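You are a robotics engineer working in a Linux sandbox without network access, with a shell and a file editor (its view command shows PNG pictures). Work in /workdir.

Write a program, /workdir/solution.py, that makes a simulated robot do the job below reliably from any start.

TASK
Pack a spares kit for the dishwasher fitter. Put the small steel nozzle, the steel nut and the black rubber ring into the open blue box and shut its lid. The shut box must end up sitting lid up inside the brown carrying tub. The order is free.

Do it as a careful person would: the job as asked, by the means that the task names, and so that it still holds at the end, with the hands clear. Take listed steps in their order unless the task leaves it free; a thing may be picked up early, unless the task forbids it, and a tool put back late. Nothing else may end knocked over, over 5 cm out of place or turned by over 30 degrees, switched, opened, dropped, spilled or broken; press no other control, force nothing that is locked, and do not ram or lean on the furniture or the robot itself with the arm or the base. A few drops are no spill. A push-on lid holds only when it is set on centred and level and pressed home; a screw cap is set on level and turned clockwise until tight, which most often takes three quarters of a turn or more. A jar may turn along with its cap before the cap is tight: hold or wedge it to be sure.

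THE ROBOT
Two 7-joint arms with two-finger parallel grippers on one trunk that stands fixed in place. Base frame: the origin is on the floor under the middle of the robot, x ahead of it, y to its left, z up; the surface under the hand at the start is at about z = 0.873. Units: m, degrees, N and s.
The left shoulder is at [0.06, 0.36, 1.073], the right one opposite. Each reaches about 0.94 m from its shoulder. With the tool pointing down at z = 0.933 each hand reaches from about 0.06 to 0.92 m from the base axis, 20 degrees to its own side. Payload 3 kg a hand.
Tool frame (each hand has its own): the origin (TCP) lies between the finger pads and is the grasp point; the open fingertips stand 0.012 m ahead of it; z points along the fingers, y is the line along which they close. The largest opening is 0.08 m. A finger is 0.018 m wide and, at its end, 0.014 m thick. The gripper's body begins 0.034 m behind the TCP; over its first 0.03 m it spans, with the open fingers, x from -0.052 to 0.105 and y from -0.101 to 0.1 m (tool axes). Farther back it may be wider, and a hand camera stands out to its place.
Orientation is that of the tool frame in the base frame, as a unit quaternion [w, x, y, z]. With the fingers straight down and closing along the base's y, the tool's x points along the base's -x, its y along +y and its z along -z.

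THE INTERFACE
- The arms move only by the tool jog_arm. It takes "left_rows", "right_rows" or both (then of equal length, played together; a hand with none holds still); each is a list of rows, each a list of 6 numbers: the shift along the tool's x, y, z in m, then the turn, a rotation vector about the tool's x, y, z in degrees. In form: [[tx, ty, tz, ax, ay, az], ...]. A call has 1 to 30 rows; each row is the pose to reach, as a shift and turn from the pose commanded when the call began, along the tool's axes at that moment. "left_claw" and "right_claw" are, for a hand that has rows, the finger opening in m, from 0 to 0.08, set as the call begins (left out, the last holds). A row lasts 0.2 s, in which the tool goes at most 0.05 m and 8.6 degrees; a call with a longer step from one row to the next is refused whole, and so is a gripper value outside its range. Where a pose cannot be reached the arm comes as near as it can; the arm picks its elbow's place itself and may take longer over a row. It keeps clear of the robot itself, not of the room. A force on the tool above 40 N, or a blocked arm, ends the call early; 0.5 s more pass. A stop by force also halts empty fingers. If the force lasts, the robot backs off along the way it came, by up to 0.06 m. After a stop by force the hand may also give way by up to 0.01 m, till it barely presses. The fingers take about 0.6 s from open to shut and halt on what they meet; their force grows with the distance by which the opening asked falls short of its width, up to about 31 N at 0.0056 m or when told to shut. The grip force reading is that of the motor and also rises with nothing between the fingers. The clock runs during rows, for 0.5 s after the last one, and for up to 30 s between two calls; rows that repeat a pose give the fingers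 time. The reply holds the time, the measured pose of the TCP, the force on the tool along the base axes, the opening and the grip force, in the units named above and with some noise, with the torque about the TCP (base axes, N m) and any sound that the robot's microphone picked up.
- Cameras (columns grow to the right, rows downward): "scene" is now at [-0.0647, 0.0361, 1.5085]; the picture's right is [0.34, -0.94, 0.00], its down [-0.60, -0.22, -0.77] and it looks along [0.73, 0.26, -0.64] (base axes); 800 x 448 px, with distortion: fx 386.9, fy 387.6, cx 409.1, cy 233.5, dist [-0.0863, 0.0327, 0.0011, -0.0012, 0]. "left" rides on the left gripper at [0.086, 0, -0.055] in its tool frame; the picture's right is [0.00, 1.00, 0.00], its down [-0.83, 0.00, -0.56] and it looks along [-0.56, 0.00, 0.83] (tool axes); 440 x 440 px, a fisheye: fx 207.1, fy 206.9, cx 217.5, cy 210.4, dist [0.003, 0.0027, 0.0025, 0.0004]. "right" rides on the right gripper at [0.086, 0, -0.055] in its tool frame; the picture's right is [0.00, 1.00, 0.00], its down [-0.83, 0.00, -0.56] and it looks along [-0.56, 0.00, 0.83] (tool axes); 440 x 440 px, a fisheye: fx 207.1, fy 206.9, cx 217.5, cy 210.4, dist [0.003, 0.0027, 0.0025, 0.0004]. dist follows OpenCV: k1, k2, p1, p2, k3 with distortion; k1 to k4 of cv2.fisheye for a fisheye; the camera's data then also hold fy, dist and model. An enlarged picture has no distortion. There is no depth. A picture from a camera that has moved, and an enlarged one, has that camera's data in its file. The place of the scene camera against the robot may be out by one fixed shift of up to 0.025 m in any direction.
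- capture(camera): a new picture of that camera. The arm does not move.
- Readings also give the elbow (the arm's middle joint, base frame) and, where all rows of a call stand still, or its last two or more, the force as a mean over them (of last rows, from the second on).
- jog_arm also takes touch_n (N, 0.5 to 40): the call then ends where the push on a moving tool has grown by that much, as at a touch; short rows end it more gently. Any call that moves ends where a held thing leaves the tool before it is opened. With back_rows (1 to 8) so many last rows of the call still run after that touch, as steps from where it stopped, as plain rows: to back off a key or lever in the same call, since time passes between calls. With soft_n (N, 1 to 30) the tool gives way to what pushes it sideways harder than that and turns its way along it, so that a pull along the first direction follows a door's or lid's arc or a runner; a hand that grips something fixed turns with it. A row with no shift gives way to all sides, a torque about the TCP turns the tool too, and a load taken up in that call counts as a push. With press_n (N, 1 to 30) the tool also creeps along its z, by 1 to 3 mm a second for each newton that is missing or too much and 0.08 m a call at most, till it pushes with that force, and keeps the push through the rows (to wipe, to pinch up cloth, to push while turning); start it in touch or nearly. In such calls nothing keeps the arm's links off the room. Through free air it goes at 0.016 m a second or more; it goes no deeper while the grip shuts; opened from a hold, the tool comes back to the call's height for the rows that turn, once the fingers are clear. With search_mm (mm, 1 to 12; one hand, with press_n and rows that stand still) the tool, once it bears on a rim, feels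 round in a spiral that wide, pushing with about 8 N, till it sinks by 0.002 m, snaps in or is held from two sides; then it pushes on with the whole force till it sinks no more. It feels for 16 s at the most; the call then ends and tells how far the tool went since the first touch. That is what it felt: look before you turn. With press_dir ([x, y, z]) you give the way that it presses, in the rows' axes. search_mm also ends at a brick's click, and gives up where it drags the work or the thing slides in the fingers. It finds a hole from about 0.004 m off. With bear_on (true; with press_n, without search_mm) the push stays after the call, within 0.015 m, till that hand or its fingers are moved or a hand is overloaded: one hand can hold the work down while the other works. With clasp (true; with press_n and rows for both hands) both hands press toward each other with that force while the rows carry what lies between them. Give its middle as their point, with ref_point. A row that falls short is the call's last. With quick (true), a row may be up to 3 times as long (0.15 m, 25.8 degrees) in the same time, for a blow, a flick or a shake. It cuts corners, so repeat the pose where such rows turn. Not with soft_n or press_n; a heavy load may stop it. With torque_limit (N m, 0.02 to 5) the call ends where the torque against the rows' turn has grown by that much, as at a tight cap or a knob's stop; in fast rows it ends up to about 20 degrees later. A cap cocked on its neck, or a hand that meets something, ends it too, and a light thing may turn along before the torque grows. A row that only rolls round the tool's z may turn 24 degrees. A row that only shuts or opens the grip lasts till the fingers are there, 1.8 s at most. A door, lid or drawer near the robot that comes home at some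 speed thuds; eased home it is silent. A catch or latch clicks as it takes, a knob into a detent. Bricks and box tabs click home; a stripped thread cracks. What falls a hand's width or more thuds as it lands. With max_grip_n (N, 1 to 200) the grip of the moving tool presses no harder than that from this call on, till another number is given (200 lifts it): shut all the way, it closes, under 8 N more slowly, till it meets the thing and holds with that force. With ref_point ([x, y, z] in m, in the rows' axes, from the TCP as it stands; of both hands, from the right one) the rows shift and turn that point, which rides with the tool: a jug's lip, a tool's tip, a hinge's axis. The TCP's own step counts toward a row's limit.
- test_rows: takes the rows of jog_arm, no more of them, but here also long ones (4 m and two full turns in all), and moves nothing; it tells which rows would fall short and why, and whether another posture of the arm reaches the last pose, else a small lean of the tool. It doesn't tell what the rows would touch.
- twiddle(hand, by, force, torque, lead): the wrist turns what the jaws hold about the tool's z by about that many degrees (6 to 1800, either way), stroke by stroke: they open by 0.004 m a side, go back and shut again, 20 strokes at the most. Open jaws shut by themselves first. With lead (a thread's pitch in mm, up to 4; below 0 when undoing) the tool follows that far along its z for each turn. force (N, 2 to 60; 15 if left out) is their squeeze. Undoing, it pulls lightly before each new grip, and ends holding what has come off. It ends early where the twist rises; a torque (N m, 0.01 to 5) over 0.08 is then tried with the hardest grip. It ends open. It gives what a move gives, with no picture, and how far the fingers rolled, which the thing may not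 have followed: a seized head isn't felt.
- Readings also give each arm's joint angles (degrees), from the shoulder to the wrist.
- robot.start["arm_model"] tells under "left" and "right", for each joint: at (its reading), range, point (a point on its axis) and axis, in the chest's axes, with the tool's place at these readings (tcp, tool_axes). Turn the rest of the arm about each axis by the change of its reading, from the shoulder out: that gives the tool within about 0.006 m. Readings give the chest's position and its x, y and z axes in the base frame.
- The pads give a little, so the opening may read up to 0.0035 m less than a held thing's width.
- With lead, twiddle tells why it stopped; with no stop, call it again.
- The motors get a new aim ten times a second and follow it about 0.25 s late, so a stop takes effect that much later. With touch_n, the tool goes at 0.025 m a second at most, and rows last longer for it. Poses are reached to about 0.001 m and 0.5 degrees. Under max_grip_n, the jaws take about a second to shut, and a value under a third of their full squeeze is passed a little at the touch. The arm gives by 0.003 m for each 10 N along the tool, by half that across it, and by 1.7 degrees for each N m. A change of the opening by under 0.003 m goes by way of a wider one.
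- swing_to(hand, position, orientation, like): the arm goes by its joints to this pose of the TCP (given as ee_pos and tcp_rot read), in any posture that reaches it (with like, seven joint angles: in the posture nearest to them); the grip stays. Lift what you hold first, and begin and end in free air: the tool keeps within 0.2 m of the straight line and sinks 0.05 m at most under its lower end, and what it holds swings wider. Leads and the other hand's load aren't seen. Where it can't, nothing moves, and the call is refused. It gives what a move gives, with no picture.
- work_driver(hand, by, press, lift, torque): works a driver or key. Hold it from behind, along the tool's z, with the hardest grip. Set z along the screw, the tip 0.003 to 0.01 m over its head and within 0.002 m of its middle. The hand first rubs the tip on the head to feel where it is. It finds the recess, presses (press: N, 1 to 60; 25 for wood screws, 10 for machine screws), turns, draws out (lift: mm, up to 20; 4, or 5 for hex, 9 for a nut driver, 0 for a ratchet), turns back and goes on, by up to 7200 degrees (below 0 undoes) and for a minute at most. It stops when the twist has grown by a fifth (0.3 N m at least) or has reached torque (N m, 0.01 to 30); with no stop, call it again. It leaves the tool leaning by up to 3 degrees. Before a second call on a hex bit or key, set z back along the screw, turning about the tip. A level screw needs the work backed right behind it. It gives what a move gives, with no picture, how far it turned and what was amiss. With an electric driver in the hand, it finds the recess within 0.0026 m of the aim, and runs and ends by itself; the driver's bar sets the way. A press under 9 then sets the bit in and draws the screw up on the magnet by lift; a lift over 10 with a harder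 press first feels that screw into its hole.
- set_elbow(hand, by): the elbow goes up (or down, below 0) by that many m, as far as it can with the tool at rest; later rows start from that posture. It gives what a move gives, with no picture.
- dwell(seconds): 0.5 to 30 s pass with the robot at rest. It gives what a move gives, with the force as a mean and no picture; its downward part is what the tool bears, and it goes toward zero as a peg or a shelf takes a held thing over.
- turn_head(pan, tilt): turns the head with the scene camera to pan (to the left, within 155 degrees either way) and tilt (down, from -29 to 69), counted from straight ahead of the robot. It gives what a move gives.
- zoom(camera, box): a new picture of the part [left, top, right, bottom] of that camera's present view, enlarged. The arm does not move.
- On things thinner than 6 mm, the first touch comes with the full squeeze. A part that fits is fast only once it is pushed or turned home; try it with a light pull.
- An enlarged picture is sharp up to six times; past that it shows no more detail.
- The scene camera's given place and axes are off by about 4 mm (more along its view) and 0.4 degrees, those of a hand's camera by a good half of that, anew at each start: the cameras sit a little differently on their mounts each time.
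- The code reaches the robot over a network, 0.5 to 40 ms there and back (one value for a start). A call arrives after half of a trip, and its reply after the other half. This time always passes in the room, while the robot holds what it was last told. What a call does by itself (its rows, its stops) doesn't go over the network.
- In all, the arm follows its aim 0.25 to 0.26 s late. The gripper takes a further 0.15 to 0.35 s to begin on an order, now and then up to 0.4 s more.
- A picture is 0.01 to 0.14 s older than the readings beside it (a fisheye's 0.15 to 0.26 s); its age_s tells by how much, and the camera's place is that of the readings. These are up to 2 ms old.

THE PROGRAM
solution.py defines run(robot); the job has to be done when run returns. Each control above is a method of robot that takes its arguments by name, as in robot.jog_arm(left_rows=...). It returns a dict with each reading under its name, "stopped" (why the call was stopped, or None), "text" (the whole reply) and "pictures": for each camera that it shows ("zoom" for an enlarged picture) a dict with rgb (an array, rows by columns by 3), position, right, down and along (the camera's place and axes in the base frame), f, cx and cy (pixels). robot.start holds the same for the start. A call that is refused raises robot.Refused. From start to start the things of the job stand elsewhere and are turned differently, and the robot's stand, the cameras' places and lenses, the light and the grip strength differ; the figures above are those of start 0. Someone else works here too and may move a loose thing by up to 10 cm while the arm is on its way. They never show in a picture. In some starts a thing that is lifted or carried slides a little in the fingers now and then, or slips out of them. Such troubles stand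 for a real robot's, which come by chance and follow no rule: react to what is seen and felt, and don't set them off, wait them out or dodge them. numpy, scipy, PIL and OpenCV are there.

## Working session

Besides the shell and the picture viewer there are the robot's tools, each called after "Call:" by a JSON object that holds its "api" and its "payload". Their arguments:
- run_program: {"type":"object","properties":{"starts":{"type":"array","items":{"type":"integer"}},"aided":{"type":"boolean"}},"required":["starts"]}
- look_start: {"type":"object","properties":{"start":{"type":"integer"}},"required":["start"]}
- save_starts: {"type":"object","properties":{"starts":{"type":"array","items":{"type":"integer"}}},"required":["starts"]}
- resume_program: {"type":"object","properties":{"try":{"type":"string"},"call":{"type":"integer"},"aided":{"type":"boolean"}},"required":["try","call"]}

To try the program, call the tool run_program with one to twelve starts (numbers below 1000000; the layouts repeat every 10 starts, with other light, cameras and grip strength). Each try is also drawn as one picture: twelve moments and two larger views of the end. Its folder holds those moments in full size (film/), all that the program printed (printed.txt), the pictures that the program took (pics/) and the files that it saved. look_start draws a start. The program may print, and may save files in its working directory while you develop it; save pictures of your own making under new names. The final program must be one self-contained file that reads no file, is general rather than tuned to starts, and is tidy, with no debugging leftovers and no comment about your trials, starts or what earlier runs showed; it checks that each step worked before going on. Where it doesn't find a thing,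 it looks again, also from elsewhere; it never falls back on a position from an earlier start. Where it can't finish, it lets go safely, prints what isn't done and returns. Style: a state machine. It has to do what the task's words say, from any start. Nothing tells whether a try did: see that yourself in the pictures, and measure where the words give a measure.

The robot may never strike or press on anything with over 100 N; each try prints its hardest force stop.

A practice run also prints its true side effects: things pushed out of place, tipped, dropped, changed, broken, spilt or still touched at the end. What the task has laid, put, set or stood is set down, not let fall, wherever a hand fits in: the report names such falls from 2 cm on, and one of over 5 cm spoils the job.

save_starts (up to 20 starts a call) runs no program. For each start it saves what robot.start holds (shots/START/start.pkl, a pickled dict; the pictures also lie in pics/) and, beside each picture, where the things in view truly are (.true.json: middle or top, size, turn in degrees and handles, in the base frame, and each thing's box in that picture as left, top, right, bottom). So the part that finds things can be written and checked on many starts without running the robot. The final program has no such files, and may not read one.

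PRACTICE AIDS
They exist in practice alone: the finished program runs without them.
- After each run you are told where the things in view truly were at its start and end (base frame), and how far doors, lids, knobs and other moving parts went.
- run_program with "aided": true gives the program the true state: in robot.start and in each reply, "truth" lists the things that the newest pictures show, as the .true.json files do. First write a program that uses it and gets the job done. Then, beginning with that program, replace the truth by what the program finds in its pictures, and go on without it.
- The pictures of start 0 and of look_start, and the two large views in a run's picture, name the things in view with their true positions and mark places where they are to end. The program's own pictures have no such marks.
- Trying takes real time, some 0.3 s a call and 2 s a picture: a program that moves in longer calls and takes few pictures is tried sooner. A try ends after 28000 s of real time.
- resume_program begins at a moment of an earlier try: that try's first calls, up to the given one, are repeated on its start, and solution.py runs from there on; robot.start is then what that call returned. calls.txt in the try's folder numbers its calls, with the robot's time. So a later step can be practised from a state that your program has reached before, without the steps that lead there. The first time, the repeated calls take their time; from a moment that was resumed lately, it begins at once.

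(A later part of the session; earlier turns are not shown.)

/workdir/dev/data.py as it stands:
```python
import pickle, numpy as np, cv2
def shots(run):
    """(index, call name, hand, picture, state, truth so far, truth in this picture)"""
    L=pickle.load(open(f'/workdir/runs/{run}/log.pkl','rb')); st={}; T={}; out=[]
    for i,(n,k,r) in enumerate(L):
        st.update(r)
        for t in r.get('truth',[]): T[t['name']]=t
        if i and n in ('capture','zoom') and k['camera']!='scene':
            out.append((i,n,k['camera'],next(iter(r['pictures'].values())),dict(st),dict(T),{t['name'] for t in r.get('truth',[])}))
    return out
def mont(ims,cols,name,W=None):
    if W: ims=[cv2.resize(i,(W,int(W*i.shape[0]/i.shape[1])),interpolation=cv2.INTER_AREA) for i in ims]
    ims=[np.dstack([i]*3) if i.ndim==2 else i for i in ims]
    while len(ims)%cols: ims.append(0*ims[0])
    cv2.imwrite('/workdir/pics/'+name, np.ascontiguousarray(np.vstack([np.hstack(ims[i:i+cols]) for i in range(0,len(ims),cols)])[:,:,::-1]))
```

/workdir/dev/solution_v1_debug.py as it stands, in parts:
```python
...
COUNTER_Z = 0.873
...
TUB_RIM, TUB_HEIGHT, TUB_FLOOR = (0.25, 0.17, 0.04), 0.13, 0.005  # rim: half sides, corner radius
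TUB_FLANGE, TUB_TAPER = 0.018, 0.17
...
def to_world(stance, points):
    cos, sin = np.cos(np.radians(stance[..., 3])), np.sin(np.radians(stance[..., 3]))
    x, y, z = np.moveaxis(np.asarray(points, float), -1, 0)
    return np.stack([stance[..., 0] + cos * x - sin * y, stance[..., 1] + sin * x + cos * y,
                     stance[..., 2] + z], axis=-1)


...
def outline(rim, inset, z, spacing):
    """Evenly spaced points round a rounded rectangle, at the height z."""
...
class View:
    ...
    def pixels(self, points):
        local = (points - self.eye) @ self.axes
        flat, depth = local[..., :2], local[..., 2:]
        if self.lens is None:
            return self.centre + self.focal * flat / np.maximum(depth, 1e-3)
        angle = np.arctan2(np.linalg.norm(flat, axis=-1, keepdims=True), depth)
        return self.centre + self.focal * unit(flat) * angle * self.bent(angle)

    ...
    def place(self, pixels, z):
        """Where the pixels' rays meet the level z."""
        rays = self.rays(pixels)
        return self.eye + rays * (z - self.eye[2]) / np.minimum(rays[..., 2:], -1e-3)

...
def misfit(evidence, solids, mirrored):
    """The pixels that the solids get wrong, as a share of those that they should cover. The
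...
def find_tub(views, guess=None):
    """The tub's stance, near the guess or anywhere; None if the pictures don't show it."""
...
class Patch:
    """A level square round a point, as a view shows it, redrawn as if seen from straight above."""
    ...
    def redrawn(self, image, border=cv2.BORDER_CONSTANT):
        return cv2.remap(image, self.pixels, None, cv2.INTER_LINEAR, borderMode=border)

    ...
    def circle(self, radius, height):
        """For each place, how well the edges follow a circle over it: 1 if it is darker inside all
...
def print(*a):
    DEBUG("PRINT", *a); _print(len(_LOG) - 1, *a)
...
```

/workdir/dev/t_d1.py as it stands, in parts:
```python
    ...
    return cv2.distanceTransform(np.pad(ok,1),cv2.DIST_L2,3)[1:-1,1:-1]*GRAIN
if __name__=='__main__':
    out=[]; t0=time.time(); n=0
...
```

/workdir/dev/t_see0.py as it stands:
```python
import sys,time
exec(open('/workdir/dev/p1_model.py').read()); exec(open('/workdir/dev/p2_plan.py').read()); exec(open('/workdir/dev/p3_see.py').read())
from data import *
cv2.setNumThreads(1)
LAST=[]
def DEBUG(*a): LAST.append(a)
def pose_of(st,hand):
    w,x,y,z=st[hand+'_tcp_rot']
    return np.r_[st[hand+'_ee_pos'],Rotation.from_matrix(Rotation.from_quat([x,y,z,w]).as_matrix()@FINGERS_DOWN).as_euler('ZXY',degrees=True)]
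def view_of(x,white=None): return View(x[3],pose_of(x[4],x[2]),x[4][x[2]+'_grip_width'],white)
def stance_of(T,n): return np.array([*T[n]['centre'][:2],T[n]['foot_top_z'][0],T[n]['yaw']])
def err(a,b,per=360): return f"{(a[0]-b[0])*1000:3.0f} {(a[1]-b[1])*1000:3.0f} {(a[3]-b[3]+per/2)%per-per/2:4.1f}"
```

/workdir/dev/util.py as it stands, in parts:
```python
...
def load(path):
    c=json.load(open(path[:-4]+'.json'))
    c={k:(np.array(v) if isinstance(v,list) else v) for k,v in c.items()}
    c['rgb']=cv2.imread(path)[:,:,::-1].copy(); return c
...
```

Call:
{"api": "run_program", "payload": {"starts": [21,22,23,27], "aided": true}}

```text
start 21: the program ran to its end; ended at 268 s after 146 calls; force stops 0; side effects: nozzle was dropped, not set down; nut was dropped, not set down; rinse nozzle was let fall 12 cm into its place; wash arm nut was let fall 11 cm into its place; picture: runs/023_start21/film.png
truly, at the start (base frame, m): rinse nozzle middle [0.554, -0.099, 0.885], turned -155.0 degrees; lunch box middle [0.744, -0.11, 0.894], turned 53.0 degrees; wash arm nut middle [0.556, -0.351, 0.881], turned -78.0 degrees; drain seal middle [0.748, -0.417, 0.876], turned -98.0 degrees; clearing tub middle [0.634, 0.369, 0.938], turned 179.0 degrees; lunch box lid middle [0.655, -0.043, 0.983], turned to 105.0 degrees (shut 0.0, open 105.0)
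truly, at the end (base frame, m): rinse nozzle middle [0.449, -0.132, 0.883], turned -84.0 degrees; lunch box middle [0.744, -0.11, 0.894], turned 53.0 degrees; wash arm nut middle [0.454, -0.32, 0.881], turned -62.0 degrees; drain seal middle [0.748, -0.417, 0.876], turned -98.0 degrees; clearing tub middle [0.634, 0.369, 0.938], turned 179.0 degrees; lunch box lid middle [0.655, -0.043, 0.983], turned to 105.0 degrees (shut 0.0, open 105.0)
truly, parts that move: lunch box lid turns from 0 (shut) to 105 (open) degrees: 105 at the start, 105 to 105 on the way, 105 at the end
nut w 0.0283 pitch 0 h 0.08 off [-0.002 -0.   ] tilt 0 [0.873, 0.89]
nozzle w 0.0201 pitch 0 h 0.09 off [-0.051  0.012] tilt 104 [0.865, 0.901]
nut w 0.029 pitch 40 h 0.09 off [-0.098  0.014] tilt 180 [0.873, 0.89]
nozzle w 0.0278 pitch 40 h 0.12 off [-0.02   0.097] tilt 104 [0.869, 0.897]
nut w 0.028 pitch 20 h 0.13 off [-0.06  -0.015] tilt 0 [0.873, 0.89]
nozzle w 0.0284 pitch 20 h 0.13 off [-0.056 -0.089] tilt 104 [0.867, 0.898]
cpu 25 pics 55

start 22: the program ran to its end; ended at 284 s after 147 calls; force stops 0; side effects: nozzle was dropped, not set down; nut was dropped, not set down; rinse nozzle was let fall 11 cm into its place; wash arm nut was let fall 12 cm into its place; picture: runs/023_start22/film.png
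truly, at the start (base frame, m): rinse nozzle middle [0.47, 0.05, 0.885], turned -171.0 degrees; lunch box middle [0.718, -0.005, 0.894], turned -68.0 degrees; wash arm nut middle [0.538, -0.097, 0.881], turned 72.0 degrees; drain seal middle [0.632, -0.299, 0.876], turned 143.0 degrees; clearing tub middle [0.666, 0.424, 0.938], turned -74.0 degrees; lunch box lid middle [0.821, 0.037, 0.983], turned to 105.0 degrees (shut 0.0, open 105.0)
truly, at the end (base frame, m): rinse nozzle middle [0.535, 0.002, 0.883], turned -81.0 degrees; lunch box middle [0.718, -0.005, 0.894], turned -68.0 degrees; wash arm nut middle [0.8, -0.345, 0.881], turned -3.0 degrees; drain seal middle [0.632, -0.299, 0.876], turned 143.0 degrees; clearing tub middle [0.666, 0.424, 0.938], turned -74.0 degrees; lunch box lid middle [0.821, 0.037, 0.983], turned to 105.0 degrees (shut 0.0, open 105.0); levelling foot middle [0.774, -0.227, 0.894], turned -90.0 degrees
truly, parts that move: lunch box lid turns from 0 (shut) to 105 (open) degrees: 105 at the start, 105 to 105 on the way, 105 at the end
nut w 0.028 pitch 0 h 0.09 off [0. 0.] tilt 0 [0.873, 0.89]
nozzle w 0.0199 pitch 0 h 0.11 off [-0.  0.] tilt 0 [0.873, 0.897]
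nut w 0.0281 pitch 40 h 0.09 off [-0.077 -0.005] tilt 90 [0.871, 0.906]
nozzle w 0.0203 pitch 40 h 0.11 off [-0.054  0.053] tilt 180 [0.873, 0.897]
nut w 0.029 pitch 20 h 0.13 off [0.084 0.018] tilt 0 [0.873, 0.89]
nozzle w 0.0209 pitch 20 h 0.13 off [-0.02   0.007] tilt 104 [0.866, 0.9]
cpu 24 pics 54

start 23: the program ran to its end; ended at 257 s after 141 calls; force stops 0; side effects: nozzle was dropped, not set down; nut was dropped, not set down; rinse nozzle was let fall 7 cm into its place; wash arm nut was let fall 7 cm into its place; picture: runs/023_start23/film.png
truly, at the start (base frame, m): rinse nozzle middle [0.388, -0.007, 0.885], turned -129.0 degrees; lunch box middle [0.685, -0.115, 0.894], turned 44.0 degrees; wash arm nut middle [0.453, -0.111, 0.881], turned 1.0 degrees; drain seal middle [0.586, -0.39, 0.876], turned 72.0 degrees; clearing tub middle [0.555, 0.333, 0.938], turned -107.0 degrees; lunch box lid middle [0.607, -0.035, 0.983], turned to 105.0 degrees (shut 0.0, open 105.0); levelling foot middle [0.674, -0.444, 0.894], turned -90.0 degrees
truly, at the end (base frame, m): rinse nozzle middle [0.696, -0.234, 0.883], turned -40.0 degrees; lunch box middle [0.685, -0.115, 0.894], turned 44.0 degrees; wash arm nut middle [0.462, -0.268, 0.881], turned 11.0 degrees; drain seal middle [0.586, -0.39, 0.876], turned 72.0 degrees; clearing tub middle [0.555, 0.333, 0.938], turned -107.0 degrees; lunch box lid middle [0.607, -0.035, 0.983], turned to 105.0 degrees (shut 0.0, open 105.0); levelling foot middle [0.674, -0.444, 0.894], turned -90.0 degrees
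truly, parts that move: lunch box lid turns from 0 (shut) to 105 (open) degrees: 105 at the start, 105 to 105 on the way, 105 at the end
nut w 0.0283 pitch 0 h 0.09 off [0. 0.] tilt 0 [0.873, 0.89]
nozzle w 0.0204 pitch 0 h 0.1 off [ 0.059 -0.061] tilt 0 [0.873, 0.897]
nut w 0.0284 pitch 40 h 0.11 off [-0.123  0.059] tilt 0 [0.873, 0.89]
nozzle w 0.0205 pitch 40 h 0.07 off [-0.042  0.022] tilt 104 [0.865, 0.901]
nut w 0.0288 pitch 20 h 0.08 off [-0.012 -0.003] tilt 0 [0.873, 0.89]
nozzle w 0.0271 pitch 20 h 0.08 off [0.004 0.044] tilt 104 [0.866, 0.899]
cpu 23 pics 52

start 27: the program ran to its end; ended at 261 s after 141 calls; force stops 0; side effects: nozzle was dropped, not set down; nut was dropped, not set down; rinse nozzle was let fall 9 cm into its place; wash arm nut was let fall 12 cm into its place; picture: runs/023_start27/film.png
truly, at the start (base frame, m): rinse nozzle middle [0.558, -0.194, 0.885], turned -77.0 degrees; lunch box middle [0.761, -0.211, 0.894], turned 177.0 degrees; wash arm nut middle [0.414, -0.145, 0.881], turned -167.0 degrees; drain seal middle [0.57, -0.423, 0.876], turned 85.0 degrees; clearing tub middle [0.624, 0.155, 0.938], turned -8.0 degrees; lunch box lid middle [0.756, -0.323, 0.983], turned to 105.0 degrees (shut 0.0, open 105.0); levelling foot middle [0.724, -0.556, 0.894], turned -90.0 degrees
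truly, at the end (base frame, m): rinse nozzle middle [0.576, -0.181, 0.883], turned 146.0 degrees; lunch box middle [0.761, -0.211, 0.894], turned 177.0 degrees; wash arm nut middle [0.734, -0.465, 0.881], turned 90.0 degrees; drain seal middle [0.57, -0.423, 0.876], turned 85.0 degrees; clearing tub middle [0.624, 0.155, 0.938], turned -8.0 degrees; lunch box lid middle [0.756, -0.323, 0.983], turned to 105.0 degrees (shut 0.0, open 105.0); levelling foot middle [0.724, -0.556, 0.894], turned -90.0 degrees
truly, parts that move: lunch box lid turns from 0 (shut) to 105 (open) degrees: 105 at the start, 105 to 105 on the way, 105 at the end
nut w 0.0283 pitch 0 h 0.11 off [-0.001 -0.001] tilt 0 [0.873, 0.89]
nozzle w 0.0211 pitch 0 h 0.13 off [-0.019 -0.029] tilt 104 [0.865, 0.901]
nut w 0.0283 pitch 40 h 0.09 off [-0.096  0.026] tilt 0 [0.873, 0.89]
nozzle w 0.0281 pitch 40 h 0.1 off [-0.078 -0.092] tilt 104 [0.867, 0.898]
nut w 0.029 pitch 20 h 0.13 off [ 0.042 -0.005] tilt 180 [0.873, 0.89]
nozzle w 0.0207 pitch 20 h 0.11 off [-0.021 -0.038] tilt 104 [0.867, 0.899]
cpu 25 pics 54
```

```bash
cd /workdir/dev; cat > t_drop.py <<'P'
from t_see0 import *
import pickle
NAMES = {'nut': 'wash arm nut', 'nozzle': 'rinse nozzle', 'ring': 'drain seal','foot':'levelling foot'}
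def drops(runs):
    out=[]
    for run in runs:
        S=shots(run); white=None; cur=[]
        L=open(f'/workdir/runs/{run}/trace.txt').read().split('\n')
        dw=[int(l.split()[0]) for l in L if ' dwell' in l]+[10**6]
        for n,(a,b) in enumerate(zip(dw,dw[1:])):
            kind=('nut','nozzle')[n%2]; vs=[]
            for x in S:
                if a<x[0]<b:
                    if x[1]=='capture': wide=view_of(x)
                    else: vs.append((view_of(x,wide.white),wide)); T=x[5]
            out.append((run,kind,T,vs))
    return out
if __name__=='__main__':
    D=drops(['023_start21','023_start22','023_start23','023_start27'])
    ims=[]
    for run,kind,T,vs in D:
        t=T[NAMES[kind]]
        if t['tilt']==0: continue
        for v,_ in (vs+vs[-1:])[:3]:
            p=Patch(v,np.array([*t['centre'][:2],COUNTER_Z+0.01]),0.0)
            im=np.clip(p.redrawn(v.picture['rgb']),0,255)[::-1,::-1]
            im=cv2.resize(im,(200,200),interpolation=cv2.INTER_CUBIC); cv2.putText(im,f"{kind} {t['tilt']}",(3,14),0,0.45,(255,0,0),1); ims.append(im)
    mont(ims,6,'drop.png')
P
python t_drop.py
```

```text
(no output)
```

View /workdir/pics/drop.png

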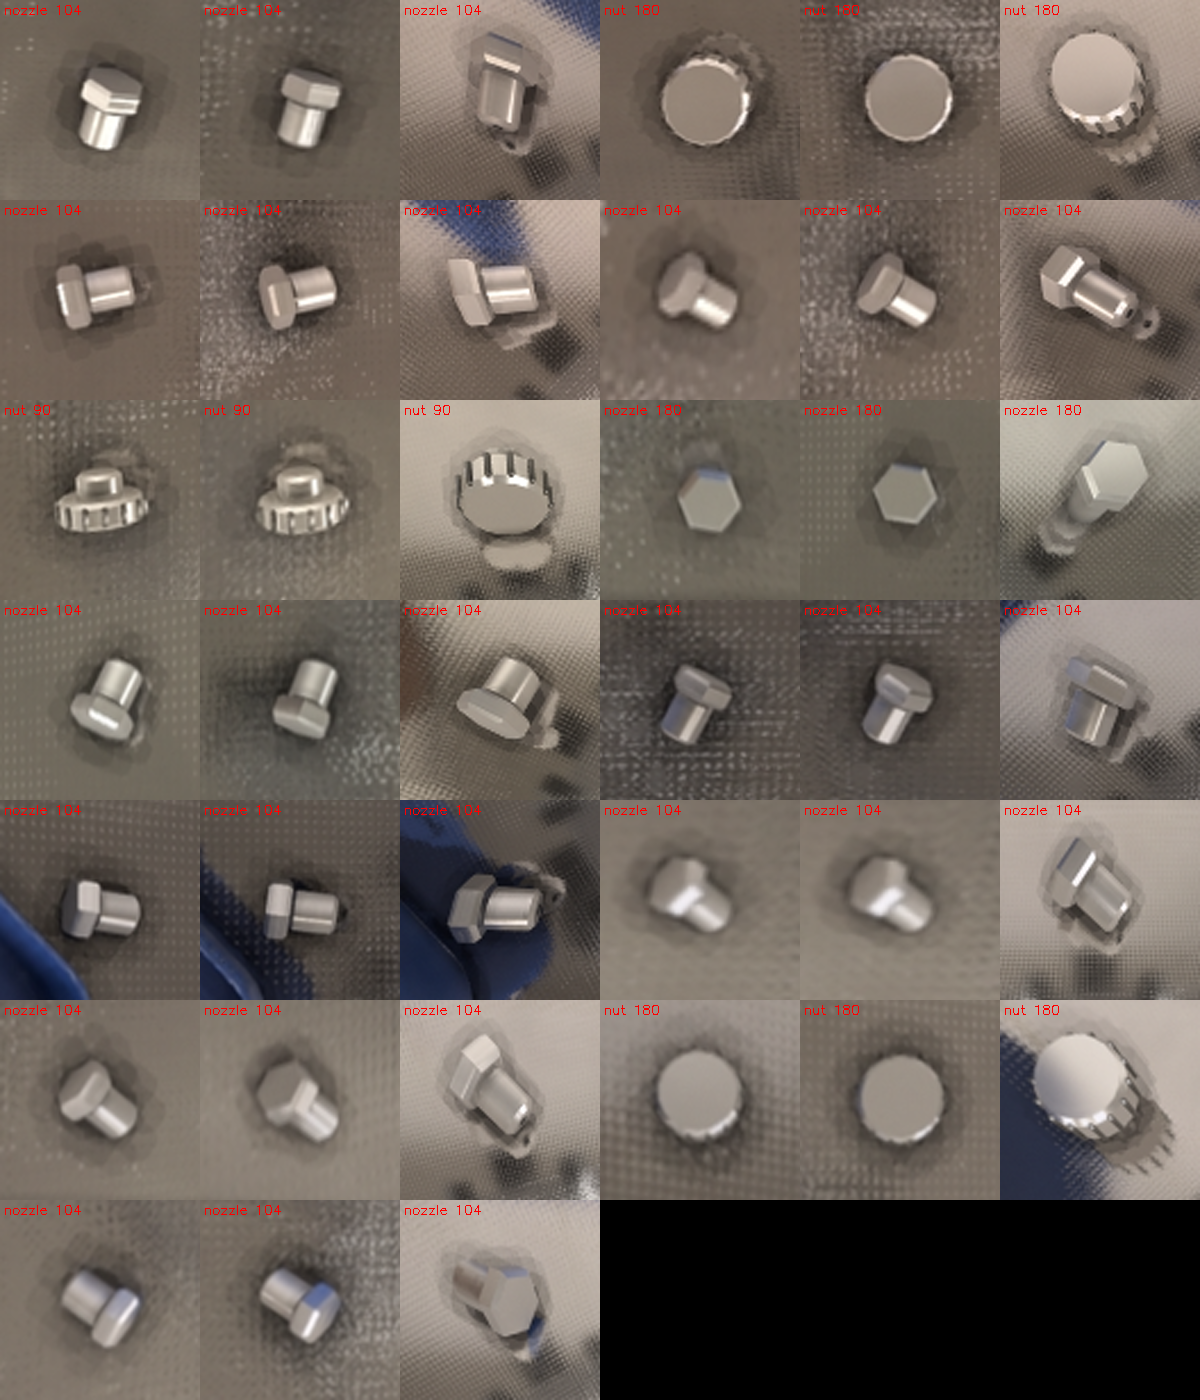

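```bash
cd /workdir/dev; cat > t_blob.py <<'P'
from t_see0 import *
import glob,pickle,os
NAMES = {'nut': 'wash arm nut', 'nozzle': 'rinse nozzle', 'ring': 'drain seal','foot':'levelling foot'}
def tiles(runs):
    out=[]
    for run in runs:
        S=shots(run); first={}
        for x in S:
            for n,t in x[5].items(): first.setdefault(n,t)
        for x in S:
            if x[1]=='capture': wide=view_of(x)
            elif x[4][x[2]+'_ee_pos'][2]>1.1:
                v=view_of(x,wide.white); mid=v.place(np.array(v.shape[::-1])/2,COUNTER_Z)
                out.append((run,x[0],Patch(v,mid,TILE_HALF),v,{**first,**x[5]}))
    return out
TILE_HALF=0.09
if __name__=='__main__':
    runs=[os.path.basename(d) for d in sorted(glob.glob('/workdir/runs/023*')+glob.glob('/workdir/runs/017*'))]
    out=[]
    for run,i,p,v,T in tiles(runs):
        out.append(dict(run=run,i=i,grey=p.grey,usable=p.usable,points=p.points.astype(np.float32),eye=v.eye,T=T,rgb=p.redrawn(v.picture['rgb']),blue=p.redrawn(v.blue),brown=p.redrawn(v.brown)))
    print(len(out)); pickle.dump(out,open('/tmp/tiles.pkl','wb'))
P
python t_blob.py
cat > t_blob2.py <<'P'
import pickle,numpy as np,cv2,sys
from scipy import ndimage
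from data import mont
G=0.0008
NAMES = {'nut': 'wash arm nut', 'nozzle': 'rinse nozzle', 'ring': 'drain seal','foot':'levelling foot'}
D=pickle.load(open('/tmp/tiles.pkl','rb'))
def lump(grey,s_core=3.5,s_sur=1.5,r0=8,r1=22,rank=-1,n=12,op=0):
    L=np.log(grey+0.03)
    if op: L=cv2.morphologyEx(L,cv2.MORPH_OPEN,cv2.getStructuringElement(cv2.MORPH_ELLIPSE,(op,op)))
    core=cv2.GaussianBlur(L,(0,0),s_core/0.8); sur=cv2.GaussianBlur(L,(0,0),s_sur/0.8)
    outs=[]
    R=int(r1/0.8)+1
    for a in np.arange(n)*2*np.pi/n:
        k=np.zeros((2*R+1,)*2,np.uint8); d=np.array([np.cos(a),np.sin(a)])/0.8
        cv2.line(k,tuple(np.round(R+r0*d).astype(int)),tuple(np.round(R+r1*d).astype(int)),1)
        outs.append(cv2.erode(sur,k))
    return core-np.sort(outs,axis=0)[rank]
def ev(f,show=False):
    tp=[];fp=[]
    for d in D:
        s=f(d); pk=(s==ndimage.maximum_filter(s,25))&d['usable']&(s>0.02)
        P=d['points'][pk]; P=d['eye']+(P-d['eye'])*(d['eye'][2]-0.873-0.012)/(d['eye'][2]-0.873); sc=s[pk]; ij=np.argwhere(pk); free=np.ones(len(P),bool)
        for k,nm in NAMES.items():
            if nm not in d['T']: continue
            t=d['T'][nm]; dist=np.linalg.norm(P[:,:2]-t['centre'][:2],axis=1); free&=dist>0.035
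            c=d['eye']+(np.array(t['centre'])-d['eye'])*(d['eye'][2]-0.873)/(d['eye'][2]-t['centre'][2])
            u=np.round((c-d['points'][0,0])[:2]/G).astype(int)
            if k in('nut','nozzle') and t['tilt'] and (u>=0).all() and (u<len(s)).all() and d['usable'][u[0],u[1]]:
                m=dist<0.015; tp.append((sc[m].max() if m.any() else 0,dist[m][sc[m].argmax()] if m.any() else 1,k,t['tilt'],d,u))
        fp+=[(a,d,u) for a,u in zip(sc[free],ij[free])]
    fp.sort(key=lambda x:-x[0]); tp.sort(key=lambda x:x[0])
    print('tp',len(tp),np.round([t[0] for t in tp[:8]],2),'med',round(np.median([t[0] for t in tp]),2),'err',np.round(np.percentile([t[1] for t in tp],[50,90,100])*1000,1),'fp',np.round([fp[i][0] for i in (0,1,2,5,10,20,40)],2))
    if show:
        ims=[]
        for a,d,u in fp[:18]+[(t[0],t[4],t[5]) for t in tp[:6]]:
            im=cv2.getRectSubPix(d['rgb'],(100,100),(float(u[1]),float(u[0]))); im=cv2.resize(im,(200,200)); cv2.putText(im,f"{a:.2f} {d['run'][-2:]} {d['i']}",(3,14),0,0.5,(255,0,0),1); ims.append(im)
        mont(ims,6,'fp.png')
if __name__=='__main__':
    for k in (dict(),dict(rank=-2),dict(s_core=5),dict(s_core=5,s_sur=1),dict(op=5),dict(op=5,s_core=5),dict(r0=10,r1=19,s_core=5)):
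        print(k,end=' '); ev(lambda d:lump(d['grey'],**k),k==dict(s_core=5))
P
python t_blob2.py
```

```text
308
{} tp 23 [0.38 0.4  0.41 0.43 0.43 0.45 0.45 0.47] med 0.53 err [6.6 8.4 8.9] fp [0.49 0.45 0.45 0.41 0.32 0.22 0.16]
{'rank': -2} tp 23 [0.38 0.44 0.45 0.46 0.46 0.47 0.48 0.49] med 0.56 err [ 6.4  8.6 10.4] fp [0.85 0.59 0.57 0.5  0.44 0.35 0.28]
{'s_core': 5} tp 23 [0.3  0.33 0.35 0.36 0.39 0.39 0.41 0.42] med 0.45 err [4.7 6.9 8.9] fp [0.35 0.33 0.32 0.31 0.23 0.15 0.12]
{'s_core': 5, 's_sur': 1} tp 23 [0.32 0.36 0.37 0.4  0.41 0.42 0.45 0.46] med 0.49 err [5.3 7.1 8.9] fp [0.41 0.39 0.38 0.35 0.27 0.18 0.13]
{'op': 5} tp 23 [0.36 0.38 0.4  0.4  0.4  0.42 0.45 0.45] med 0.53 err [6.7 8.8 9.1] fp [0.48 0.45 0.44 0.42 0.31 0.21 0.16]
{'op': 5, 's_core': 5} tp 23 [0.28 0.31 0.35 0.35 0.36 0.38 0.39 0.4 ] med 0.44 err [4.3 6.9 7.5] fp [0.34 0.33 0.32 0.29 0.22 0.16 0.12]
{'r0': 10, 'r1': 19, 's_core': 5} tp 23 [0.29 0.33 0.35 0.35 0.38 0.39 0.39 0.4 ] med 0.45 err [4.2 6.1 7.2] fp [0.31 0.26 0.24 0.23 0.18 0.12 0.1 ]
```

View /workdir/pics/fp.png

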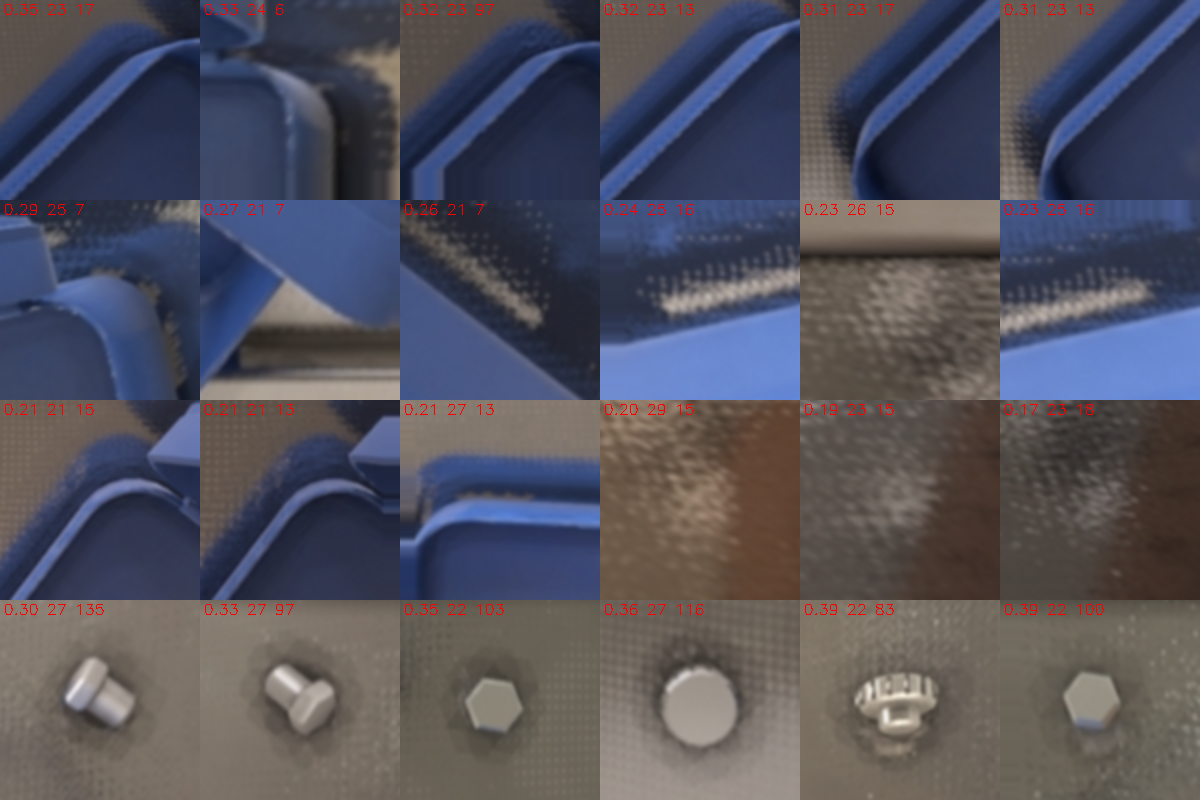

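```bash
cd /workdir/dev; cat > t_blob3.py <<'P'
from t_blob2 import *
def lump2(d,s_core=5,s_sur=1.5,r0=10,r1=19):
    s=lump(d['grey'],s_core,s_sur,r0,r1)
    col=cv2.GaussianBlur(d['blue']+d['brown'],(0,0),3/0.8)
    return s*(1-col)
def centre(d,u,mode):
    L=cv2.GaussianBlur(np.log(d['grey']+0.03),(0,0),1.0)
    ij=np.moveaxis(np.indices(L.shape),0,-1); c=u.astype(float)
    for _ in range(4):
        r=np.linalg.norm(ij-c,axis=2)*0.8
        ring=np.median(L[(r>16)&(r<20)]); core=np.mean(L[r<6])
        w=np.clip((L-ring)/(core-ring+1e-6)/mode[1]-mode[0],0,1)*(r<mode[2])
        c=(w[...,None]*ij).sum((0,1))/w.sum()
    return c
ev(lump2,True)
for mode in (None,(0.3,0.4,17),(0.0,0.5,17),(0.5,0.2,17),(1,0.2,19),(0.3,0.4,15)):
  E={0:[],1:[]};S={0:[],1:[]}
  for d in D:
    s=d.setdefault('s',None)
    if s is None: s=d['s']=lump2(d)
    for k in ('nut','nozzle'):
        if NAMES[k] not in d['T']: continue
        t=d['T'][NAMES[k]]
        c=d['eye']+(np.array(t['centre'])-d['eye'])*(d['eye'][2]-0.873)/(d['eye'][2]-t['centre'][2])
        u=np.round((c-d['points'][0,0])[:2]/G).astype(int)
        if not((u>=20).all() and (u<len(s)-20).all() and d['usable'][u[0],u[1]]): continue
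        if not t['tilt'] and '023' not in d['run'] and d['i']>30: continue
        w=s[u[0]-15:u[0]+16,u[1]-15:u[1]+16]; v=u-15+np.unravel_index(w.argmax(),w.shape)
        S[bool(t['tilt'])].append(w.max())
        if w.max()<0.2: continue
        if mode: v=centre(d,v,mode)
        p=d['points'][0,0]+np.r_[v*G,0]; p=d['eye']+(p-d['eye'])*(d['eye'][2]-0.873-0.014)/(d['eye'][2]-0.873)
        E[bool(t['tilt'])].append(np.linalg.norm(p[:2]-t['centre'][:2]))
  print(mode,[ (len(E[k]),np.round(np.percentile(E[k],[50,90,100])*1000,1)) for k in E])
print(np.sort(S[0]).round(2))
P
python t_blob3.py
```

```text
tp 23 [0.29 0.33 0.35 0.35 0.38 0.38 0.39 0.39] med 0.45 err [4.2 6.1 7.2] fp [0.24 0.19 0.18 0.16 0.12 0.1  0.09]
None [(50, array([3.8, 6.7, 9.8])), (23, array([3.9, 6.5, 7.5]))]
(0.3, 0.4, 17) [(50, array([3.8, 6.5, 9.9])), (23, array([2.7, 4.1, 5.3]))]
(0.0, 0.5, 17) [(50, array([ 3.8,  7. , 10.2])), (23, array([2.9, 4.1, 5.5]))]
(0.5, 0.2, 17) [(50, array([ 3.9,  7.1, 10.4])), (23, array([2.8, 4.2, 5.6]))]
(1, 0.2, 19) [(50, array([ 3.9,  9.3, 10. ])), (23, array([2.9, 4.1, 5.6]))]
(0.3, 0.4, 15) [(50, array([3.4, 5.8, 9.9])), (23, array([2.8, 4.3, 4.9]))]
[0.03 0.06 0.18 0.22 0.23 0.26 0.3  0.3  0.32 0.32 0.34 0.34 0.35 0.36
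 0.36 0.36 0.37 0.37 0.38 0.38 0.38 0.39 0.39 0.39 0.39 0.4  0.41 0.41
 0.41 0.41 0.42 0.42 0.42 0.44 0.45 0.46 0.46 0.46 0.46 0.47 0.48 0.5
 0.5  0.51 0.51 0.51 0.52 0.52 0.52 0.53 0.55 0.57 0.58]
```

View /workdir/pics/fp.png

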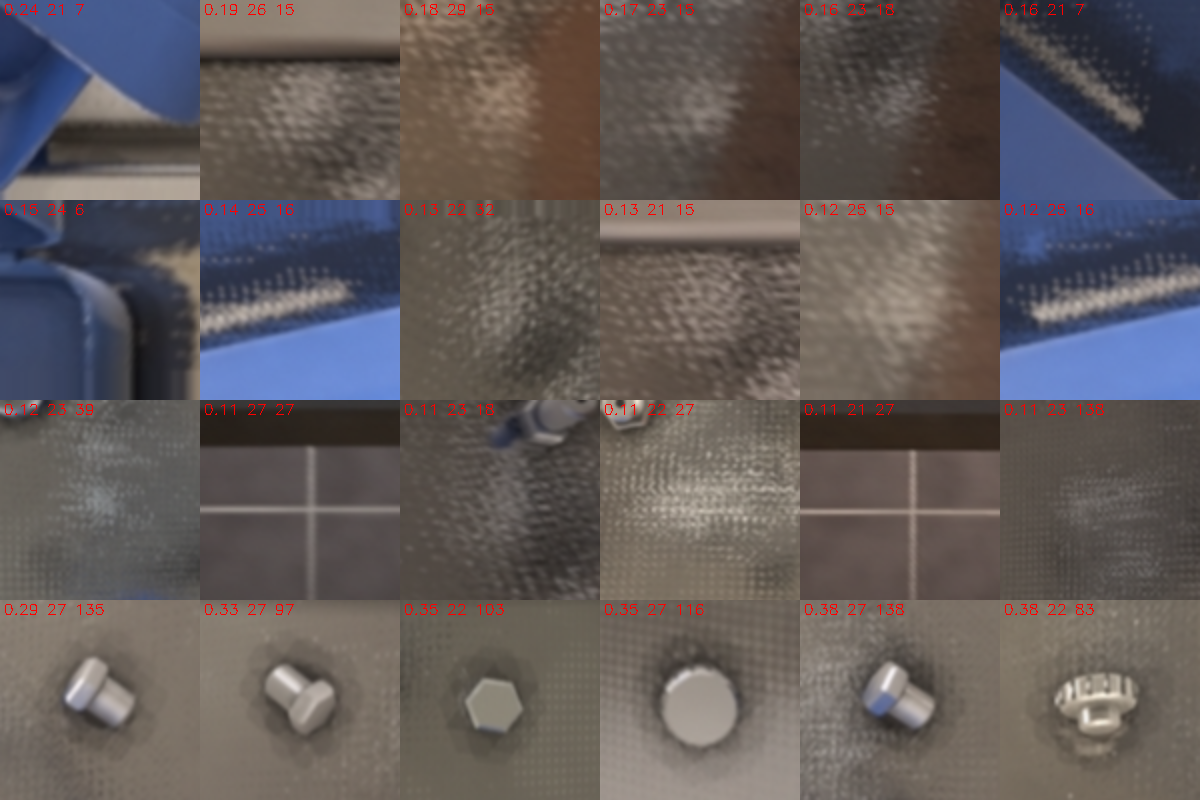

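```bash
cd /workdir; grep -n -B8 -A10 "PRINT grip" runs/019_start39/trace.txt | cut -c1-230; for r in 017_start20 017_start21; do grep -n -B7 -A2 "left the tool" runs/$r/printed.txt runs/$r/trace.txt 2>/dev/null| cut -c1-220 | head -30; done; ls runs/017_start20
```

```text
37-   23 zoom [117, 94, 305, 282]
38-near ring 0.752 [0.542 -0.450] nut 0.583 [0.537 -0.447]
39-shift [0.002 0.001 0.000 0.000 0.000 0.000] [0.013]
40-STATE grip
41-   24 40.500 r [0.542 -0.450 0.932 -30.0 0.008 -0.472] F [1.1, 0.4, 0.4] w 0.070 0.100  
42-   25 42.900 r [0.541 -0.449 0.890 -30.0 0.000 0.000] F [0.2, -0.3, 0.5] w 0.070 0.000  
43-   26 45.300 r [0.542 -0.451 0.885 -30.0 0.000 0.000] F [-0.4, -0.7, 0.0] w 0.070 0.000 stopped in row 9 (right hand): the force on the tool changed by as much as was asked; the commanded  
44-   27 52.000 r [0.542 -0.451 0.885 -30.0 0.000 0.000] F [-0.8, 0.6, -0.4] w 0.039 0.700 stopped in row 5 (right hand): the held thing left the tool; the commanded pose is now the measured  
45:PRINT grip: stopped in row 5 (right hand): the held thing left the tool; the commanded pose is now the measured one
46-STATE recover
47-   28 53.500 r [0.542 -0.450 0.886 -30.0 0.000 0.000] F [-0.3, -0.1, 1.5] w 0.033 1.300  
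48-   29 55.500 r [0.542 -0.450 0.915 -30.0 0.000 0.000] F [-1.0, -0.7, -0.3] w 0.033 1.900  
49-   30 58.000 r [0.542 -0.451 0.947 -30.0 0.000 0.000] F [0.0, -0.5, -0.1] w 0.033 1.600  
50-   31 61.400 r [0.541 -0.450 0.894 -30.0 -0.030 0.111] F [-0.2, -0.6, 0.7] w 0.033 1.500  
51-   32 64.400 r [0.542 -0.451 0.885 -30.0 0.000 0.000] F [1.0, 0.0, 0.3] w 0.033 1.000 stopped in row 13 (right hand): the force on the tool changed by as much as was asked; the commanded 
52-   33 65.200 r [0.542 -0.451 0.886 -30.0 0.000 0.000] F [1.1, -0.2, 0.4] w 0.033 1.600  
53-   34 67.100 r [0.542 -0.451 0.886 -30.0 0.000 0.000] F [0.3, 0.3, -0.4] w 0.058 0.100  
54-   35 68.700 r [0.541 -0.451 0.946 -30.0 0.000 0.000] F [0.0, 1.0, -0.7] w 0.058 0.000  
55-   36 71.800 r [0.541 -0.451 1.006 -30.0 0.000 0.000] F [-0.3, -0.2, 0.5] w 0.058 0.100  
runs/017_start20/trace.txt-33-58 75.7 left [0.4448, -0.2689, 0.9465] F [0.8, -0.2, -0.7] w 0.0695 0.0 q [46, 42, 17, 76, -13, 63, 35]  
runs/017_start20/trace.txt-34-61 77.0 left [0.4428, -0.2708, 0.921] F [0.4, 0.6, -0.8] w 0.0695 0.0 q [47, 44, 17, 76, -13, 61, 35]  {'left_mean force': '[-0.07, -0.11, -0.08]', 'right_mean force': '[-0.04, 0.02, -0.29]'
runs/017_start20/trace.txt-35-62 78.9 left [0.4469, -0.27, 0.89] F [-0.1, -0.1, -0.4] w 0.0695 0.0 q [47, 47, 16, 77, -14, 58, 35]  
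runs/017_start20/trace.txt-36-63 81.6 left [0.4456, -0.2708, 0.8851] F [-0.1, -0.5, 0.3] w 0.0695 0.1 q [47, 47, 16, 77, -14, 58, 35] stopped in row 11 (left hand): the force on the tool changed by as much as was asked; 
runs/017_start20/trace.txt-37-64 85.5 left [0.445, -0.2697, 0.8857] F [0.0, 0.3, 0.5] w 0.037 1.0 q [47, 47, 16, 77, -14, 58, 35]  {'left_mean force': '[0.11, -0.03, 0.08]', 'right_mean force': '[0.05, -0.02, -0.08]'}
runs/017_start20/trace.txt-38-65 87.0 left [0.4458, -0.271, 0.9449] F [0.1, 0.9, -1.2] w 0.037 1.5 q [47, 43, 17, 75, -13, 64, 35]  {'left_mean force': '[-0.15, 0.09, 0.36]', 'right_mean force': '[-0.24, -0.58, 0.0]'}
runs/017_start20/trace.txt-39-      moved drain seal [0.445, -0.27, 0.876] -> [0.446, -0.271, 0.936] 77.0 tilt 0
runs/017_start20/trace.txt:40:67 93.0 left [0.5956, 0.2819, 1.1007] F [1.0, 0.8, 0.0] w 0.0355 0.0 q [9, -2, -1, 117, 0, 65, -48] stopped in row 27 (left hand): the held thing left the tool; the commanded pose is now the
runs/017_start20/trace.txt-41-      moved drain seal [0.446, -0.271, 0.936] -> [0.603, 0.344, 0.885] -128.0 tilt 180
runs/017_start20/trace.txt:42:INTERRUPTED stopped in row 27 (left hand): the held thing left the tool; the commanded pose is now the measured one
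runs/017_start20/trace.txt-43-70 96.1 left [0.5948, 0.279, 1.1298] F [-0.3, -0.4, -0.4] w 0.0599 0.1 q [9, -3, 0, 114, 0, 69, -48]  {'left_mean force': '[-0.3, -0.08, 0.15]', 'right_mean force': '[0.33, 0.04, 0.12]'}
runs/017_start20/trace.txt-44-71 97.2 left [0.5942, 0.2785, 1.1479] F [-0.5, -0.1, 0.5] w 0.0599 0.0 q [9, -4, 0, 112, 0, 72, -48]  {'left_mean force': '[-0.2, 0.52, 0.59]', 'right_mean force': '[-0.19, 0.31, 0.01]'}
runs/017_start21/trace.txt-28-52 55.2 right [0.562, -0.0505, 1.0981] F [0.0, 0.1, -0.3] w 0.0296 0.1 q [54, 2, -24, 114, 6, 57, 57]  {'left_mean force': '[-0.01, -0.09, -0.18]', 'right_mean force': '[0.26, 0.24, 0.47]'}
runs/017_start21/trace.txt-29-== part ring right [ 0.748 -0.417  0.886 30.     0.     0.   ] [ 6.49e-01 -2.90e-02  8.90e-01  3.50e+01  0.00e+00  0.00e+00]
runs/017_start21/trace.txt-30-55 61.4 right [0.7468, -0.4185, 0.9487] F [0.4, -0.2, 0.3] w 0.0698 0.1 q [20, 36, -30, 91, 20, 59, -46]  {'left_mean force': '[-0.06, -0.05, -0.2]', 'right_mean force': '[0.24, 0.05, -0.41]
runs/017_start21/trace.txt-31-58 62.7 right [0.7481, -0.4169, 0.9223] F [-0.5, 0.4, 0.8] w 0.0698 0.1 q [19, 38, -29, 92, 21, 56, -47]  {'left_mean force': '[0.28, -0.14, 0.06]', 'right_mean force': '[0.22, 0.04, -0.08]'
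runs/017_start21/trace.txt-32-59 64.6 right [0.7479, -0.4167, 0.8891] F [0.5, 0.3, 0.1] w 0.0698 0.0 q [18, 40, -28, 92, 22, 53, -47]  
runs/017_start21/trace.txt-33-60 67.0 right [0.7489, -0.4175, 0.8853] F [-0.1, -0.6, 0.8] w 0.0698 0.0 q [18, 40, -27, 92, 22, 52, -48] stopped in row 9 (right hand): the force on the tool changed by as much as was asked
runs/017_start21/trace.txt-34-61 71.1 right [0.7485, -0.4168, 0.8854] F [0.0, -0.6, -0.3] w 0.0364 1.3 q [18, 40, -28, 93, 22, 52, -47]  {'left_mean force': '[-0.08, 0.07, -0.03]', 'right_mean force': '[-0.05, -0.04, 0.3
runs/017_start21/trace.txt:35:62 72.6 right [0.7482, -0.4174, 0.9471] F [0.4, 0.8, 0.1] w 0.033 0.1 q [19, 35, -29, 91, 19, 58, -46] stopped in row 5 (right hand): the held thing left the tool; the commanded pose is now 
runs/017_start21/trace.txt:36:INTERRUPTED stopped in row 5 (right hand): the held thing left the tool; the commanded pose is now the measured one
runs/017_start21/trace.txt-37-65 75.5 right [0.7478, -0.4184, 0.9773] F [-0.5, -1.0, -0.6] w 0.0594 0.0 q [19, 33, -29, 90, 18, 61, -45]  {'left_mean force': '[-0.12, 0.33, 0.0]', 'right_mean force': '[0.15, -0.18, 0.14]
runs/017_start21/trace.txt-38-66 77.8 right [0.7472, -0.4169, 1.1477] F [-0.4, -0.4, 0.9] w 0.0594 0.0 q [16, 28, -30, 72, 14, 83, -42]  {'left_mean force': '[-0.18, 0.16, -0.12]', 'right_mean force': '[-0.19, 0.25, 0.3]
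calls.txt
film
film.png
log.pkl
pics
printed.txt
solution.py
trace.txt
```

```bash
cd /workdir/dev; cat > t_tubcheck.py <<'P'
from t_see0 import *
import re,glob,os
def tub_misfit(views,stance):
    evidence = [(view, view.brown, (view.usable - view.brown) * (1 - view.blue), view.brown.sum()) for view in views]
    foot = outline(TUB_RIM, TUB_FLANGE + TUB_TAPER * TUB_HEIGHT, 0, 0.03)
    shape = [np.vstack([foot, outline(TUB_RIM, 0, TUB_HEIGHT, 0.02)])]
    return misfit(evidence,[to_world(stance,s) for s in shape],True),evidence[0][3]
for d in sorted(glob.glob('/workdir/runs/01[89]*')):
    run=os.path.basename(d); L=open(d+'/trace.txt').read().split('\n'); st=''; S={x[0]:x for x in shots(run)}
    for l in L:
        if l.startswith('STATE'): st=l[6:]
        if l.startswith('tub'): tub=np.array(re.findall(r'\[([^\]]*)\]',l)[0].split(),float)
        if 'capture' in l and st in('inspect','push_lid','press_lid'):
            v=view_of(S[int(l.split()[0])]); m,a=tub_misfit([v],tub)
            if a<20000: continue
            f=find_tub([v],tub)
            sh=[tub_misfit([v],tub+np.r_[s*np.cos(t),s*np.sin(t),0,0])[0] for s in (0.03,0.06) for t in np.arange(4)*np.pi/2]
            print(run[-2:],st[:7],int(a),round(m,3),np.round(sh,2), None if f is None else err(f,tub,180))
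P
python t_tubcheck.py
```

```text
30 inspect 32528 0.033 [0.15 0.13 0.14 0.12 0.28 0.24 0.29 0.22]  -3  -1 -0.1
30 inspect 32441 0.033 [0.15 0.13 0.15 0.12 0.27 0.24 0.3  0.22]  -3  -1 -0.2
30 inspect 32215 0.041 [0.16 0.14 0.16 0.13 0.28 0.25 0.31 0.23]  -3  -1 -0.3
30 inspect 28173 0.052 [0.18 0.18 0.17 0.14 0.31 0.31 0.33 0.17]  -3  -2 -0.2
30 inspect 28234 0.058 [0.18 0.19 0.18 0.14 0.31 0.31 0.34 0.17]  -4  -2 -0.2
30 push_li 35804 0.028 [0.13 0.13 0.13 0.11 0.23 0.23 0.26 0.23]  -3  -1 -0.2
30 press_l 35894 0.026 [0.13 0.13 0.12 0.11 0.23 0.23 0.25 0.22]  -3  -1 -0.0
31 inspect 21536 0.13 [0.18 0.1  0.18 0.22 0.27 0.16 0.25 0.35]  -1  20  1.5
31 inspect 20692 0.139 [0.2  0.12 0.2  0.23 0.31 0.19 0.29 0.35]  -2  17  1.9
31 inspect 27368 0.089 [0.17 0.3  0.13 0.25 0.24 0.51 0.23 0.46]  -9  -3 -0.6
31 push_li 34796 0.054 [0.12 0.22 0.08 0.18 0.17 0.39 0.16 0.35]  -8  -3 -0.5
31 press_l 34900 0.052 [0.11 0.22 0.08 0.18 0.17 0.39 0.16 0.35]  -9  -3 -0.7
32 inspect 30136 0.085 [0.24 0.14 0.26 0.17 0.45 0.24 0.48 0.26]  -1   6 -0.4
32 push_li 38495 0.054 [0.18 0.1  0.19 0.12 0.35 0.18 0.37 0.19]  -1   7 -0.2
32 press_l 38435 0.054 [0.18 0.1  0.2  0.12 0.35 0.18 0.37 0.19]  -1   5 -0.2
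33 inspect 29269 0.155 [0.25 0.15 0.3  0.23 0.46 0.26 0.51 0.3 ]  -3  13  1.3
33 push_li 36796 0.111 [0.19 0.1  0.22 0.17 0.35 0.19 0.39 0.22]  -2  15  1.1
33 press_l 37047 0.109 [0.19 0.1  0.22 0.17 0.35 0.19 0.39 0.22]  -2  18  1.1
35 inspect 30622 0.051 [0.2  0.15 0.18 0.17 0.34 0.29 0.35 0.29]  -3  -1  0.6
35 push_li 39084 0.027 [0.14 0.11 0.13 0.12 0.25 0.21 0.26 0.22]  -3  -1  0.5
35 press_l 38571 0.028 [0.15 0.11 0.13 0.12 0.26 0.22 0.27 0.22]  -3  -1  0.7
36 inspect 20590 0.078 [0.15 0.09 0.17 0.14 0.24 0.17 0.3  0.22]  -1   9 -0.3
36 inspect 46085 0.071 [0.23 0.14 0.21 0.14 0.43 0.24 0.27 0.22]   4   7 -0.0
36 inspect 46201 0.072 [0.24 0.14 0.22 0.14 0.44 0.25 0.28 0.23]   3   7 -0.1
36 inspect 46303 0.074 [0.25 0.14 0.22 0.15 0.44 0.25 0.28 0.22]   3   7  0.1
36 push_li 35151 0.091 [0.18 0.1  0.26 0.14 0.35 0.17 0.43 0.19]   7  12  0.3
36 press_l 35068 0.086 [0.18 0.1  0.25 0.14 0.35 0.16 0.43 0.18]   7  13 -0.2
37 inspect 34519 0.07 [0.11 0.12 0.17 0.17 0.21 0.18 0.28 0.34]   1   2 -0.4
37 push_li 50325 0.045 [0.07 0.2  0.04 0.15 0.09 0.37 0.06 0.3 ]  -1  -5  0.0
37 press_l 42011 0.051 [0.08 0.12 0.13 0.14 0.16 0.22 0.22 0.27]   1   3 -0.5
38 inspect 29150 0.09 [0.26 0.13 0.23 0.18 0.46 0.23 0.44 0.27]  -5   6  0.9
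38 push_li 33382 0.069 [0.21 0.11 0.19 0.15 0.39 0.19 0.37 0.23]  -5   7  1.1
38 press_l 33558 0.069 [0.21 0.11 0.19 0.15 0.38 0.19 0.37 0.23]  -4   7  0.8
39 inspect 32120 0.058 [0.18 0.15 0.17 0.14 0.3  0.26 0.31 0.24]  -2   0 -0.1
39 push_li 40178 0.028 [0.12 0.1  0.12 0.09 0.22 0.19 0.24 0.17]  -2  -1 -0.3
39 press_l 40147 0.031 [0.13 0.11 0.12 0.1  0.22 0.19 0.24 0.17]  -2   0 -0.2
```

```bash
cd /workdir/dev; cat > t_tub2.py <<'P'
from t_see0 import *
import re,glob,os
ims=[]
for d in sorted(glob.glob('/workdir/runs/01[89]*')):
    run=os.path.basename(d); L=open(d+'/trace.txt').read().split('\n'); S=shots(run)
    L0=pickle.load(open(f'/workdir/runs/017_start2{run[-1]}/log.pkl','rb')); T={}
    for l in L0:
        for t in l[2].get('truth',[]): T.setdefault(t['name'],t)
    tub=[np.array(re.findall(r'\[([^\]]*)\]',l)[0].split(),float) for l in L if l.startswith('tub')][0]
    box=[np.array(re.findall(r'\[([^\]]*)\]',l)[0].split(),float) for l in L if l.startswith('box')][0]
    tt=stance_of(T,'clearing tub')
    print(run,err(tub,tt,180),'|',err(box,stance_of(T,'lunch box')),[l for l in L if l.startswith('tub')][0])
    if run[-2:] in('31','33'):
        for x in S[:2]+S[-1:]:
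            v=view_of(x); im=x[3]['rgb'].copy()
            for z,ins in ((TUB_HEIGHT,0),(0,TUB_FLANGE+TUB_TAPER*TUB_HEIGHT)):
                for p in v.pixels(to_world(tt,outline(TUB_RIM,ins,z,0.02))): cv2.circle(im,tuple(np.round(p).astype(int)),1,(0,255,0),-1)
            ims+=[im,np.dstack([(v.brown*255).astype(np.uint8),(v.usable*60).astype(np.uint8),(v.blue*255).astype(np.uint8)])]
mont(ims,4,'tub.png',360)
P
python t_tub2.py
```

```text
018_start30   3  -1  0.3 |  -3   0 -0.2 tub 0.027 [0.653 0.349 0.873 94.3]
018_start31   4   2  0.4 |  -1   2  0.1 tub 0.032 [0.638 0.371 0.873 -0.583]
019_start32  -2  -1 -0.3 |   0  -2  0.4 tub 0.024 [0.664 0.423 0.873 105.7]
019_start33  -1  -1 -0.7 |  -2  -1  0.2 tub 0.031 [0.554 0.332 0.873 72.3]
019_start34  -3  -4 -0.3 |   0   2 -0.5 tub 0.035 [0.544 0.243 0.873 92.7]
019_start35   1  -1 -0.7 |  -2  -2 -0.3 tub 0.021 [0.586 0.317 0.873 74.3]
019_start36  -3  -1  1.0 |  -6   2 -0.2 tub 0.027 [0.652 0.158 0.873 87.0]
019_start37  -2   3  0.6 |  -2  -1  0.1 tub 0.038 [0.622 0.158 0.873 -7.4]
019_start38   0   1  0.2 |  -3  -1  0.2 tub 0.033 [0.690 0.201 0.873 82.2]
019_start39  -6   2  0.1 |  -3  -1  0.1 tub 0.028 [0.531 0.295 0.873 91.1]
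```

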